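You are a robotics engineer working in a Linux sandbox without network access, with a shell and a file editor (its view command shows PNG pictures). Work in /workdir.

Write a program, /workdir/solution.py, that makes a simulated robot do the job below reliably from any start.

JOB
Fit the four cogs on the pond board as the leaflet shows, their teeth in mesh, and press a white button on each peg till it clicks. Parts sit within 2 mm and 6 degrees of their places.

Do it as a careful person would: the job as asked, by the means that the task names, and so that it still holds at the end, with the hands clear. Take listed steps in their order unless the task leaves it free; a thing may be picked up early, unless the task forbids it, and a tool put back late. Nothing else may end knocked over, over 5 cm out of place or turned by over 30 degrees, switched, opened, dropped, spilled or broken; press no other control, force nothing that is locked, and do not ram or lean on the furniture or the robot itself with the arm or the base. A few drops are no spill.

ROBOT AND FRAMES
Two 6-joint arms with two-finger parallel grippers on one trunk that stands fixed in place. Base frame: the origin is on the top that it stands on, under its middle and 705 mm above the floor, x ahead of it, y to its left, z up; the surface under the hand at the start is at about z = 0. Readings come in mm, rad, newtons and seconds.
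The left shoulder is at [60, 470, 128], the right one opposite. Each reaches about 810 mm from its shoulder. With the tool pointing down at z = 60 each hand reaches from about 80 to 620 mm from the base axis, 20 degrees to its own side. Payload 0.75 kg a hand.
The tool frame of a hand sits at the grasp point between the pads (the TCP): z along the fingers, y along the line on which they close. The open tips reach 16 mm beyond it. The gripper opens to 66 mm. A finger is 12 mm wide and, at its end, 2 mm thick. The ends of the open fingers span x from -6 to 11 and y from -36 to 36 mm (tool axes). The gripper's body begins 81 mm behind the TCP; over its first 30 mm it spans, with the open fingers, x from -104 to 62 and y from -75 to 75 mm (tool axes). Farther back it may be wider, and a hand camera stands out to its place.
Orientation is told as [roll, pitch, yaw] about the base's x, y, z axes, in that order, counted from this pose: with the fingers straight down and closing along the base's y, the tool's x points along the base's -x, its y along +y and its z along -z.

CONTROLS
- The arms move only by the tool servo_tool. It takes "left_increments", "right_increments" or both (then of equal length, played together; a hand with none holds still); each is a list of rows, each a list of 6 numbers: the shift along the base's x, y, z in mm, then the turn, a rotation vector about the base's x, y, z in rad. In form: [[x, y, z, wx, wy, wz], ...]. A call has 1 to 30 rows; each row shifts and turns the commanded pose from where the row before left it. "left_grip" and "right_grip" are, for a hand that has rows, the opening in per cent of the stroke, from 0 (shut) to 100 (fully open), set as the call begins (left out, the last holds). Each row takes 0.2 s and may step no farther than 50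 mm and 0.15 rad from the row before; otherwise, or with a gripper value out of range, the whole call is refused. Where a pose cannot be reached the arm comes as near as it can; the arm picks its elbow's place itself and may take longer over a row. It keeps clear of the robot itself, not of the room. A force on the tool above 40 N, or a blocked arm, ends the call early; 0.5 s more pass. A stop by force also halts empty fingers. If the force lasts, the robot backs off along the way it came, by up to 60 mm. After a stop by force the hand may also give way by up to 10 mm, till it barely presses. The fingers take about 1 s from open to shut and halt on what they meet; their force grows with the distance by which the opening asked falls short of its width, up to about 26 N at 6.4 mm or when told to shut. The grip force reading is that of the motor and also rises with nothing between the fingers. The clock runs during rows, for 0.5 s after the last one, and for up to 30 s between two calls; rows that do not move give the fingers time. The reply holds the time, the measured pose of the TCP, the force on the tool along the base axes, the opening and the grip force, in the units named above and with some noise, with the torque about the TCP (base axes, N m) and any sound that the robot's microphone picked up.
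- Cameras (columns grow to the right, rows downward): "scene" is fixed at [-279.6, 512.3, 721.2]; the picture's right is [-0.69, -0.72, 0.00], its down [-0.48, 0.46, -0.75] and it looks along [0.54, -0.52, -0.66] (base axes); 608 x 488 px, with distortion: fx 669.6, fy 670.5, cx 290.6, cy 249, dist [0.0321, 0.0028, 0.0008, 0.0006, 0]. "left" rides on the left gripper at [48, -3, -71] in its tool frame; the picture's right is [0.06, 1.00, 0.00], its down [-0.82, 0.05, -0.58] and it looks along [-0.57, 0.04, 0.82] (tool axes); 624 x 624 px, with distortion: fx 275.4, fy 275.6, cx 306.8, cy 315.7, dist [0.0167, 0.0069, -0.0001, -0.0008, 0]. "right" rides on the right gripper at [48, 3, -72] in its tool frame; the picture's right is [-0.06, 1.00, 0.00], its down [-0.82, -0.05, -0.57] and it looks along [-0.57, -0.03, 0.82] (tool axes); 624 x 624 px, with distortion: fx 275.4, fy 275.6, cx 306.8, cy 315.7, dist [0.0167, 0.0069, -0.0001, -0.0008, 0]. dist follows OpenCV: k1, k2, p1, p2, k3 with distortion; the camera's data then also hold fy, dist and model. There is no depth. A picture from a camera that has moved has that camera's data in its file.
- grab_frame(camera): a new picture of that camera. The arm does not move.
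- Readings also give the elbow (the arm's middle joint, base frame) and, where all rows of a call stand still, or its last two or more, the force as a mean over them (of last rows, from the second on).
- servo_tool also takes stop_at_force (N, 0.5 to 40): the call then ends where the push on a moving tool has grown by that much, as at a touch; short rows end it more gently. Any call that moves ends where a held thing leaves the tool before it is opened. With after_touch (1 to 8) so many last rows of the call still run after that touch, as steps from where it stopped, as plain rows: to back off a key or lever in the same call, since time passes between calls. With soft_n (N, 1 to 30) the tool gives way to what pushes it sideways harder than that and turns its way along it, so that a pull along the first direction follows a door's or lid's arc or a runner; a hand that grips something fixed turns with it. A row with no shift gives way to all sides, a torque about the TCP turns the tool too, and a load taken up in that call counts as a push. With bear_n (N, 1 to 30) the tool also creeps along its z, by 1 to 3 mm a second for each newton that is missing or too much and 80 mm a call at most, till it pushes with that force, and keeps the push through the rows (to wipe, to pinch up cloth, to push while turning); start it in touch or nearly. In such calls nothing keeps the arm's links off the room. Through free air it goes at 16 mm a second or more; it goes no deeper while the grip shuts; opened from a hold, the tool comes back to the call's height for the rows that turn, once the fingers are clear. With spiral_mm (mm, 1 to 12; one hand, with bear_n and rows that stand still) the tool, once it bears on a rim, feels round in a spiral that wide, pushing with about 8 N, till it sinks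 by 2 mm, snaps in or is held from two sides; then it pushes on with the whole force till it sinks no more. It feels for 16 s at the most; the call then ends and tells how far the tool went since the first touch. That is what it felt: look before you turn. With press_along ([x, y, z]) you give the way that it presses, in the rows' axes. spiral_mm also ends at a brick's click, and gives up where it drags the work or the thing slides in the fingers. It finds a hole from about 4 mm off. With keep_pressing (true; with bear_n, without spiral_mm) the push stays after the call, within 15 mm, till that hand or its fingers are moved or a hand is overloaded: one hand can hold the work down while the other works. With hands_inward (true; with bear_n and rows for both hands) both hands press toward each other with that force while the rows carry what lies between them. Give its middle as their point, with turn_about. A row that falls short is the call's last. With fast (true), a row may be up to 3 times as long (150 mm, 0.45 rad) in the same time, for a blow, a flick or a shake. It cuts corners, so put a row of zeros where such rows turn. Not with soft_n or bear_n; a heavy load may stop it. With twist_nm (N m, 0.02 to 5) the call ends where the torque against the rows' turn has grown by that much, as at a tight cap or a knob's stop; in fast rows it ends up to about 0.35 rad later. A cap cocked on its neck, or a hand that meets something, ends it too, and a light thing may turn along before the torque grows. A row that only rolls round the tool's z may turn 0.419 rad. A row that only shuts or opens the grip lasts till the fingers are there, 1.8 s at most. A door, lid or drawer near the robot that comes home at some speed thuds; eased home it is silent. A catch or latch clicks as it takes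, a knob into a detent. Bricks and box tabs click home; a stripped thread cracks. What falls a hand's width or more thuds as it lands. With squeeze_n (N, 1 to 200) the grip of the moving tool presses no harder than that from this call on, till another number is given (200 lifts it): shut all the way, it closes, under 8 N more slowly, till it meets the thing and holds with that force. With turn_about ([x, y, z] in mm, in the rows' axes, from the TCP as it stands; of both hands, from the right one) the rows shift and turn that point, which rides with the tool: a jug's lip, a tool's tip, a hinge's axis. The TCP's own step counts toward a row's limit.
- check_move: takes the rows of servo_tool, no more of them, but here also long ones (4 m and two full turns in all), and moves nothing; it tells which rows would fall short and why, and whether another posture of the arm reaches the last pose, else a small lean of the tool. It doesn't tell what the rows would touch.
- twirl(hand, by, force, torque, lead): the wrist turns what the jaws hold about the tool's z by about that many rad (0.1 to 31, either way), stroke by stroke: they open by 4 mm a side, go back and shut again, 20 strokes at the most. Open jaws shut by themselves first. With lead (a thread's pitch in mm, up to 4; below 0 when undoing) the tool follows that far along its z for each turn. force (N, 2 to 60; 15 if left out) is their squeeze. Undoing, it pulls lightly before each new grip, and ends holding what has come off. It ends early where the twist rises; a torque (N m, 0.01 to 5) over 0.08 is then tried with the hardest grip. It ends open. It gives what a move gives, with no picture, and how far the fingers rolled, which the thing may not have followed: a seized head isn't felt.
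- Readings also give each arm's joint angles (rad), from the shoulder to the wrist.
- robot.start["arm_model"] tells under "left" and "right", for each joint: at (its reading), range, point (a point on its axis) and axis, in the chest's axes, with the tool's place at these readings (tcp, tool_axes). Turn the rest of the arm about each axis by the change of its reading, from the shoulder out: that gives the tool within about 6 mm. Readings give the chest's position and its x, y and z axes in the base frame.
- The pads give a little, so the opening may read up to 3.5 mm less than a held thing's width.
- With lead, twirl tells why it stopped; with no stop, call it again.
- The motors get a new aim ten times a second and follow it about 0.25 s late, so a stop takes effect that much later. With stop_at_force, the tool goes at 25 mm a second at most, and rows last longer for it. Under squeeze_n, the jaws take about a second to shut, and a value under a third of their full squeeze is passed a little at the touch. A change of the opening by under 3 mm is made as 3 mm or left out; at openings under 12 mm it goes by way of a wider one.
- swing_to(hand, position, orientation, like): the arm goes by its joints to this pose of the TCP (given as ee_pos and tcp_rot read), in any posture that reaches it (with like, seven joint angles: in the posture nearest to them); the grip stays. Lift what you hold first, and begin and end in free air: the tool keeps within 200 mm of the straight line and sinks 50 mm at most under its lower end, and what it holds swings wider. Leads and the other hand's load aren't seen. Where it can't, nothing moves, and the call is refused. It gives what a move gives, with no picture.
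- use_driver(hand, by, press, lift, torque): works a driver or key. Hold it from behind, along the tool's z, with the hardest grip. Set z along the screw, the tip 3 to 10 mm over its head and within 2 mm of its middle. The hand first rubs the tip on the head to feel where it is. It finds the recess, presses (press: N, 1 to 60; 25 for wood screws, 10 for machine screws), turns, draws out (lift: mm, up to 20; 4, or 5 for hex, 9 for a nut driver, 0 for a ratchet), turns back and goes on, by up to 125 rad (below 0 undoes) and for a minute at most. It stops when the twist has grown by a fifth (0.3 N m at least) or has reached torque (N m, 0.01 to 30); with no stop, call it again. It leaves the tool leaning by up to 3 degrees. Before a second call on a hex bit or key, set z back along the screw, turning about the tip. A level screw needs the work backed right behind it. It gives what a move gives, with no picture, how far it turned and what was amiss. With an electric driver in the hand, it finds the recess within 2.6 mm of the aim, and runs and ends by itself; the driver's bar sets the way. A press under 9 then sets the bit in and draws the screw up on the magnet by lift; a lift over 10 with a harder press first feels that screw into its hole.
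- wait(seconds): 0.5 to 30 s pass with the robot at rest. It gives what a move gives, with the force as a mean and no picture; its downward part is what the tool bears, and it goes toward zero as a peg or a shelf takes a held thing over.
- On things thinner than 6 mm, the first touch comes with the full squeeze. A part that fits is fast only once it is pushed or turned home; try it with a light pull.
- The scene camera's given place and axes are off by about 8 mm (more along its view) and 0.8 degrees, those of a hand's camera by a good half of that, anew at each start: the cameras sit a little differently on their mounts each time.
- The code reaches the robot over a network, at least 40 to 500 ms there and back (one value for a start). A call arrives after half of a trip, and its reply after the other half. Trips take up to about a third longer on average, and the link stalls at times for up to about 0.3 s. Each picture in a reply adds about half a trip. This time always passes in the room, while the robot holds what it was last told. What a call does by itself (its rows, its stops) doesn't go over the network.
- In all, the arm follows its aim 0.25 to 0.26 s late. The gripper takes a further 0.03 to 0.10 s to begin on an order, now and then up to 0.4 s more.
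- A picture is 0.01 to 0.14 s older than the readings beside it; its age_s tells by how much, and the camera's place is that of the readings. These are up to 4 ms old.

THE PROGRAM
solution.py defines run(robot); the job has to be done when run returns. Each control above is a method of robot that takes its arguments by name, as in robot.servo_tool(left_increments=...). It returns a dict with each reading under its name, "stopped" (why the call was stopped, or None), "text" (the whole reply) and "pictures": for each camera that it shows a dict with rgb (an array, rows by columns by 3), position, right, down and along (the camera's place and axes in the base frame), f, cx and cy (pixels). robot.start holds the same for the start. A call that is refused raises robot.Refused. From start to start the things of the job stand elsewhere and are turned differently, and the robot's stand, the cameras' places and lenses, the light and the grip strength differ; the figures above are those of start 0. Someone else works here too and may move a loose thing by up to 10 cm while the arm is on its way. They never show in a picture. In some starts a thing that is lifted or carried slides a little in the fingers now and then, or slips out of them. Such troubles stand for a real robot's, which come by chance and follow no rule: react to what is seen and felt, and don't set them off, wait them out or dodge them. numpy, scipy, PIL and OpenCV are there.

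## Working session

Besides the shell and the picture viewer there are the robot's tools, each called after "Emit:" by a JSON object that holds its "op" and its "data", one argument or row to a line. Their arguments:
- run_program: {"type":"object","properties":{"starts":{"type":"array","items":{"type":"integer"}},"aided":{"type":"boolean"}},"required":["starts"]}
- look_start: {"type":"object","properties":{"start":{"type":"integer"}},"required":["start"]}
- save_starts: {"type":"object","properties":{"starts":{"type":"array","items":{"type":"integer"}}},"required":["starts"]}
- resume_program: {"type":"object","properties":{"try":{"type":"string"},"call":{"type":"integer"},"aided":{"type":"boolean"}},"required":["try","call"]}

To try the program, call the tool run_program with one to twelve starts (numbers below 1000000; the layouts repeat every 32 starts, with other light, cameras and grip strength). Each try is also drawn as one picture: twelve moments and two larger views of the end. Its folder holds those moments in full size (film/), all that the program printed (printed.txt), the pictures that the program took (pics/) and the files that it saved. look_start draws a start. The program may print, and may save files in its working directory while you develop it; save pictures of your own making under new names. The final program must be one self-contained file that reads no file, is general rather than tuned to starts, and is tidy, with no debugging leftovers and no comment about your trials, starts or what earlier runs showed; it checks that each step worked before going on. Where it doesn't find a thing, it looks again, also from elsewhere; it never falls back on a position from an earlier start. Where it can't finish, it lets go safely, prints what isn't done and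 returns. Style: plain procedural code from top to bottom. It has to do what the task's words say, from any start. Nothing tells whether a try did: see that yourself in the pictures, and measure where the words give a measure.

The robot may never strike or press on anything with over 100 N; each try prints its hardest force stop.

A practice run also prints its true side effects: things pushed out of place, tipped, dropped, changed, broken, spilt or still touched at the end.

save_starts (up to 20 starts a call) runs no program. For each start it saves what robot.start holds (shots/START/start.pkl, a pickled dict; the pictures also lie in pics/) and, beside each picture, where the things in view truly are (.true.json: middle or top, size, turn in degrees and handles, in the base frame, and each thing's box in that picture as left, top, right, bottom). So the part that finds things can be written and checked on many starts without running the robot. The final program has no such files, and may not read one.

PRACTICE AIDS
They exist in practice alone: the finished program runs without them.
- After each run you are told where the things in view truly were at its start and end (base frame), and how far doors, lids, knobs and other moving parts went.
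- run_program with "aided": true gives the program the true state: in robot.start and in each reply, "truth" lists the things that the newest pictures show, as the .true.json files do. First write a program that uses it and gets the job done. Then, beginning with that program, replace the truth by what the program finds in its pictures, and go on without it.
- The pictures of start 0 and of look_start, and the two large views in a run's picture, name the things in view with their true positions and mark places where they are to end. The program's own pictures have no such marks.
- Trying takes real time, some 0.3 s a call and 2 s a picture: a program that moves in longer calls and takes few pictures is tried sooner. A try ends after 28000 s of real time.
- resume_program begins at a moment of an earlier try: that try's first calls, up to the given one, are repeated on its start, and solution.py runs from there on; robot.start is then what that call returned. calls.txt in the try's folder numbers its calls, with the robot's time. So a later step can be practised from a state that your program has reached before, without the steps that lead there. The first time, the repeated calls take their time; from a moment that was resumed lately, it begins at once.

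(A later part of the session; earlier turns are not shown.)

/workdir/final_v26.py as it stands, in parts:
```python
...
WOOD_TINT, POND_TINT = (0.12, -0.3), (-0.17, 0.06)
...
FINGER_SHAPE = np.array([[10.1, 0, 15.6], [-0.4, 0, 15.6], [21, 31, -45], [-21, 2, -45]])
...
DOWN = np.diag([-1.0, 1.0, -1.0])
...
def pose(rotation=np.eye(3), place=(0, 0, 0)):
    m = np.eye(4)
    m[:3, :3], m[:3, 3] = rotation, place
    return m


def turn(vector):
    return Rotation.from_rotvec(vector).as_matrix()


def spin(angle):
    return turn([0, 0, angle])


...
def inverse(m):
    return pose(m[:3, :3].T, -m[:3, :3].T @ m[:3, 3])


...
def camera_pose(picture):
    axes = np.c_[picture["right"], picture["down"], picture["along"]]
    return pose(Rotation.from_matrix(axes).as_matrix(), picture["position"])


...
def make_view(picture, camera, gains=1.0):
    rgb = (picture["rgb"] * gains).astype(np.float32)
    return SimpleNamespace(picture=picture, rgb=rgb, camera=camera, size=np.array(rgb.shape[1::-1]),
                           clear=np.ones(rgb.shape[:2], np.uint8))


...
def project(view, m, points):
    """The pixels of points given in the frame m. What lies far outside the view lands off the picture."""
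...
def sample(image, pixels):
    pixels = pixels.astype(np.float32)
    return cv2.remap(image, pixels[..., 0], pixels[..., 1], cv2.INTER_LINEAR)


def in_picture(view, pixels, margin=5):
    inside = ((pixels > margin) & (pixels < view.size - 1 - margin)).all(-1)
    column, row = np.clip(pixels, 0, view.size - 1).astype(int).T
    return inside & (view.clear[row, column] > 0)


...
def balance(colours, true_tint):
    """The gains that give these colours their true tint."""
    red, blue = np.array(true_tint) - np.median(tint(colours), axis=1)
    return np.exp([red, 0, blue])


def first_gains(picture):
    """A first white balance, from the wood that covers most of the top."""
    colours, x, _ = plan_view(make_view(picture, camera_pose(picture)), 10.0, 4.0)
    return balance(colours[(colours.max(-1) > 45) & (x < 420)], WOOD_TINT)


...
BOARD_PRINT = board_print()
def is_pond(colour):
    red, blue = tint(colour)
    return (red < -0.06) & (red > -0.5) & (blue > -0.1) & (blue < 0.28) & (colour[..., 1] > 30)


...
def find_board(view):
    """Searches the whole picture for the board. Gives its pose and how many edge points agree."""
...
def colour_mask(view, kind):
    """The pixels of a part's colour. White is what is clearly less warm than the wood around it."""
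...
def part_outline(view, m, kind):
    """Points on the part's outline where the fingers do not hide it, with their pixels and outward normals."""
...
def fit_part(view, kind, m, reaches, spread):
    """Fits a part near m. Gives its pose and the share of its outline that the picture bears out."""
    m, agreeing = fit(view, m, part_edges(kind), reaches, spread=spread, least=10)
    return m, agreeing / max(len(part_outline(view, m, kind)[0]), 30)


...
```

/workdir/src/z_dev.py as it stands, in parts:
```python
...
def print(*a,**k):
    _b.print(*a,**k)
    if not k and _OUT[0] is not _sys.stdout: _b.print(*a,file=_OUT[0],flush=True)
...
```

View /workdir/runs/026_start333/film.png

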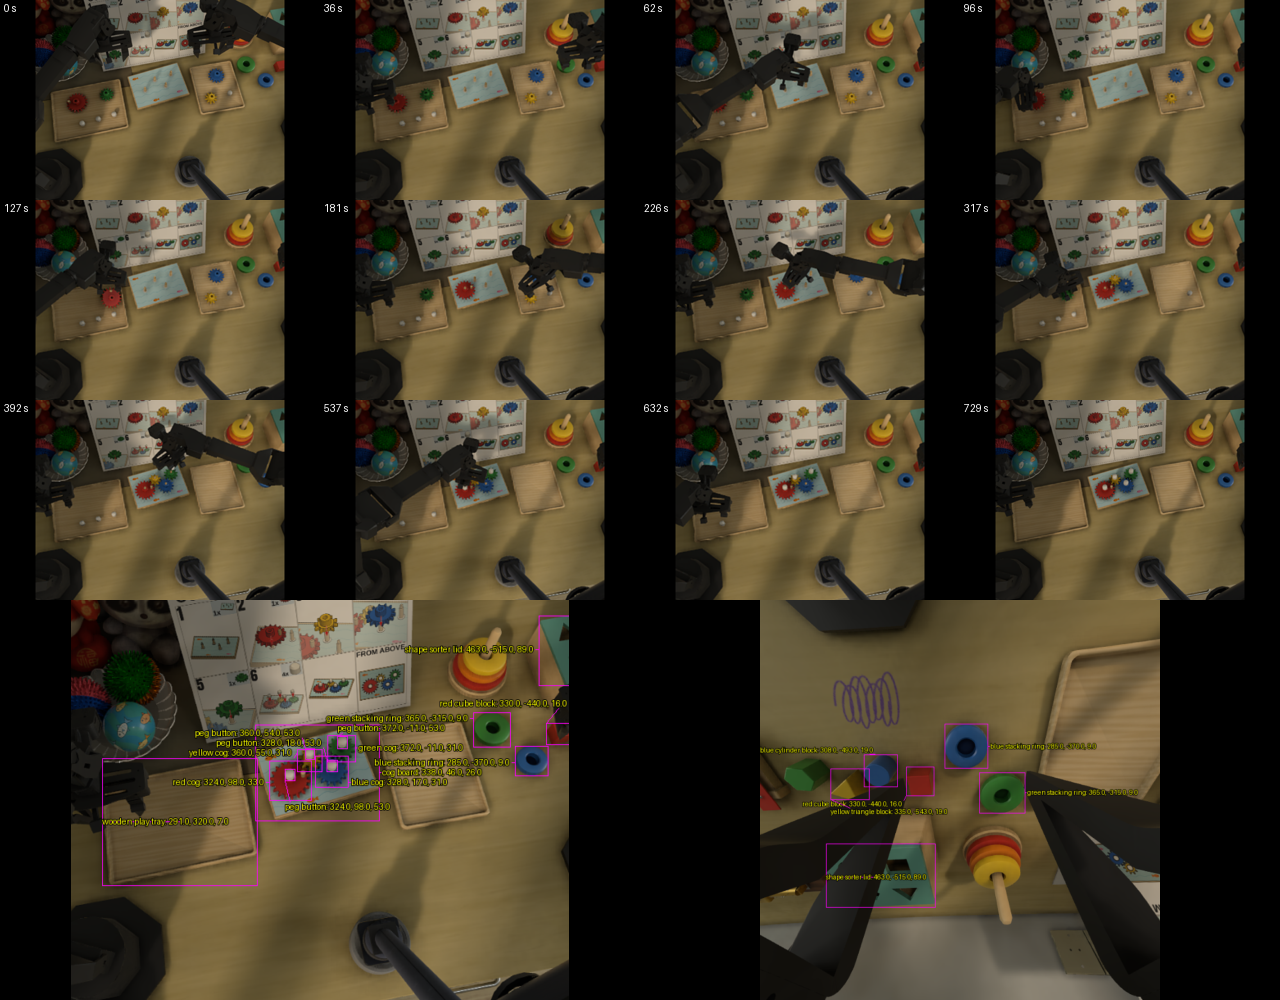

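```bash
cd /workdir && python3 - <<'P'
import cv2,numpy as np
rows=[]
for r,ks in ((333,[56,60,68,82,84,89]),(341,[58,69,79,85,90,100]),(341,[110,114,116,121,129,134])):
    row=[]
    for k in ks:
        im=cv2.imread(f'runs/026_start{r}/pics/{k:03d}_left.png'); im=cv2.resize(im,(260,260),interpolation=cv2.INTER_AREA)
        im=cv2.convertScaleAbs(im,alpha=1.3); cv2.putText(im,f'{r}:{k}',(4,16),0,0.55,(255,255,255),2); row.append(im)
    rows.append(np.hstack(row))
cv2.imwrite('view/slips.png',np.vstack(rows))
P
```

```text
(no output)
```

View /workdir/view/slips.png

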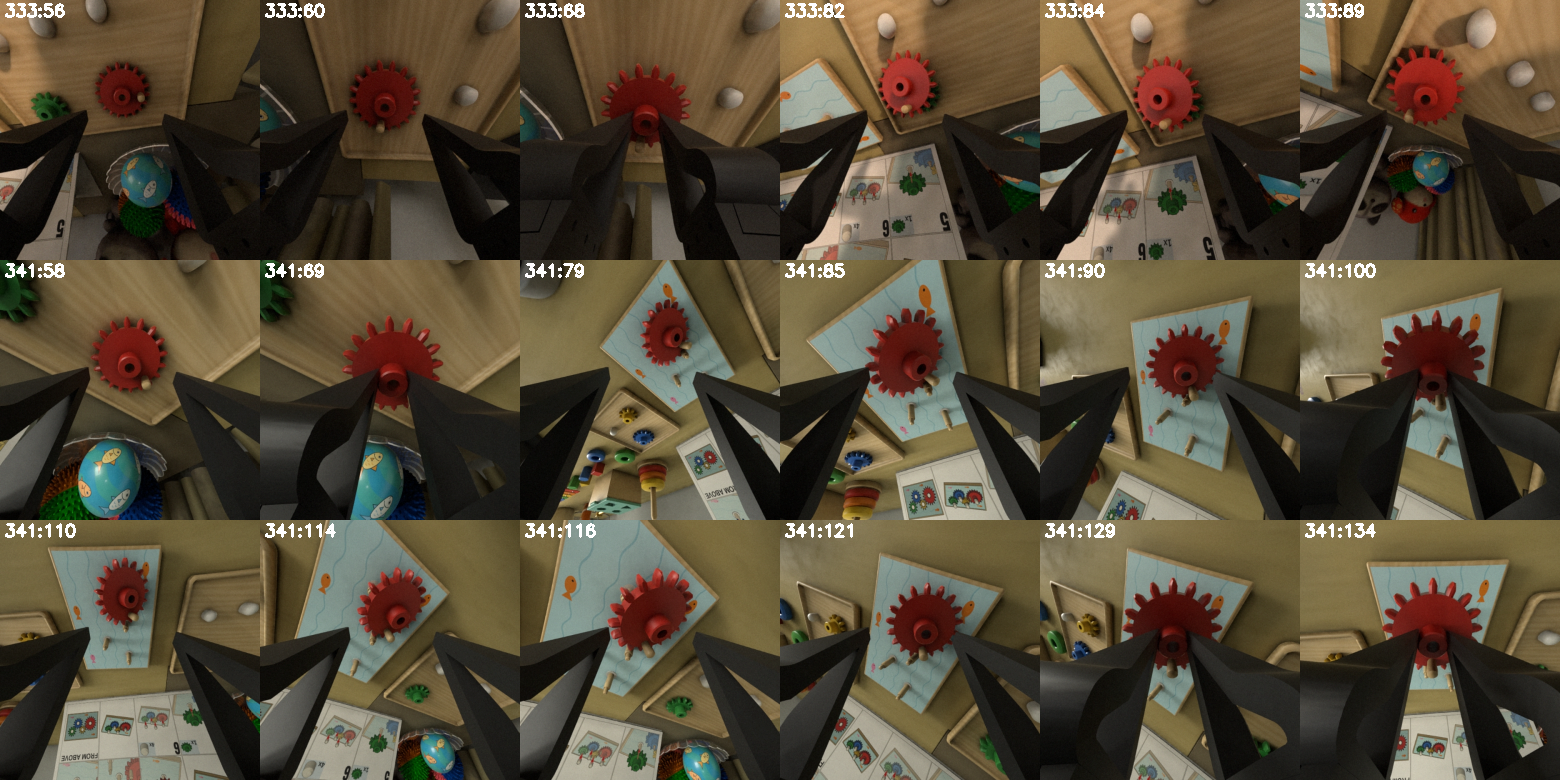

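```bash
cd /workdir && cat > dev/k40.py <<'P'
import sys,json,cv2,numpy as np
sys.path.insert(0,'/workdir')
from final_v26 import *
d='runs/026_start341/pics/'
def pic(k):
    j=json.load(open(d+f'{k:03d}_left.json')); j['rgb']=cv2.imread(d+f'{k:03d}_left.png')[...,::-1].copy(); return j
import glob,os
ks=sorted(int(os.path.basename(f)[:3]) for f in glob.glob(d+'*_left.png'))
p0=pic(ks[0]); print({k:v for k,v in p0.items() if k!='rgb'})
# white balance from a survey view of the board
for k in (43,47,51):
    if k in ks:
        p=pic(k); g=first_gains(p0); v=make_view(p,camera_pose(p),g); m,a=find_board(v)
        if a>300:
            px=project(v,m,0.9*BOARD_PRINT[0]+[0,5,0]); c=sample(v.rgb,px[in_picture(v,px)][None])[0]
            gains=g*balance(c[is_pond(c)],POND_TINT); print(k,a,gains)
mount=pose(Rotation.from_matrix(np.array([[0.06,1,0],[-0.82,0.05,-0.58],[-0.57,0.04,0.82]]).T).as_matrix(),[48,-3,-71])
out=[]
for k in (69,100,129):
    p=pic(k); v=make_view(p,camera_pose(p),gains); hand=v.camera@inverse(mount); v.tool=hand
    for side in (-1,1):
        c=project(v,hand,(FINGER_SHAPE+[0,10.3,0])*[1,side,1]); c=np.vstack([c,v.size*[(1+side)/2,1]]).astype(np.int32)
        cv2.fillConvexPoly(v.clear,cv2.convexHull(c),0)
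    v.clear=cv2.erode(v.clear,np.ones((5,5)))
    res=[]
    for z in (22,27.5,33):
      for pt in (-0.3,0,0.3):
        for a in range(4):
            held=pose(DOWN@turn([0,pt,0])@spin(a*np.radians(5)),[3,0,z])
            m,s=fit_part(v,'red',hand@held,(8,6,4,2,2),(10,10,10,.3,.3,.5)); res.append((s,inverse(hand)@m,m))
    s,h,m=max(res,key=lambda r:r[0]); print(k,round(s,2),h[:3,3].round(1),h[:3,2].round(2),'n>0.25',sum(r[0]>.25 for r in res))
    im=cv2.convertScaleAbs(p['rgb'][...,::-1].copy(),alpha=1.8); mk=colour_mask(v,'red')
    for c in cv2.findContours(mk,cv2.RETR_LIST,cv2.CHAIN_APPROX_NONE)[0]: cv2.drawContours(im,[c],-1,(255,255,0),1)
    for q in part_outline(v,m,'red')[1]: cv2.circle(im,tuple(np.round(q).astype(int)),1,(0,255,0),-1)
    out.append(im[100:460,130:500])
cv2.imwrite('view/a.png',np.hstack(out))
P
python3 dev/k40.py
```

```text
{'position': [269.4, 154.6, 311.9], 'right': [-0.0577, 0.9982, 0.0087], 'down': [0.8209, 0.0425, 0.5695], 'along': [0.5682, 0.04, -0.8219], 'f': 275.4, 'cx': 306.8, 'cy': 315.7, 'fy': 275.6, 'dist': [0.0167, 0.0069, -0.0001, -0.0008, 0], 'model': 'radial', 'age_s': 0.043}
47 863 [0.98204238 1.         1.12414502]
69 0.79 [ 6.   3.1 20.1] [-0.  0. -1.] n>0.25 9
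100 0.35 [ 9.6  2.9 21. ] [-0.21  0.01 -0.98] n>0.25 1
129 0.57 [ 4.9  3.1 20.4] [-0.01  0.01 -1.  ] n>0.25 7
```

View /workdir/view/a.png

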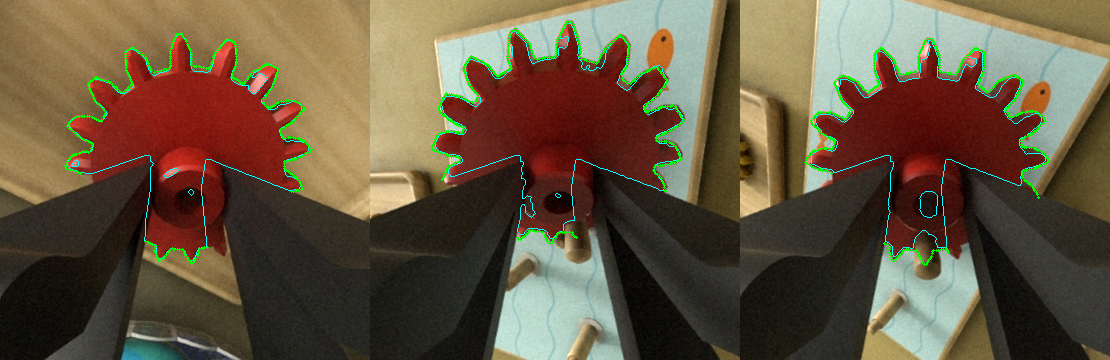

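```bash
cd /workdir && cmp solution.py runs/026_start341/solution.py && echo "same as the tried file"; grep -n "open(\|pickle\|imread\|np.load\|truth\|DEV\|note(" solution.py; grep -n "^import\|^from" solution.py; cat runs/026_start3*/printed.txt | sort | uniq -c
```

```text
same as the tried file
9:from itertools import product
10:from types import SimpleNamespace
12:import cv2
13:import numpy as np
14:from scipy.ndimage import gaussian_filter1d
15:from scipy.spatial.transform import Rotation
     12 All cogs are in mesh, and all buttons have clicked.
      1 The red part: it is not seen in the fingers.
      2 The red part: the move was stopped.
```

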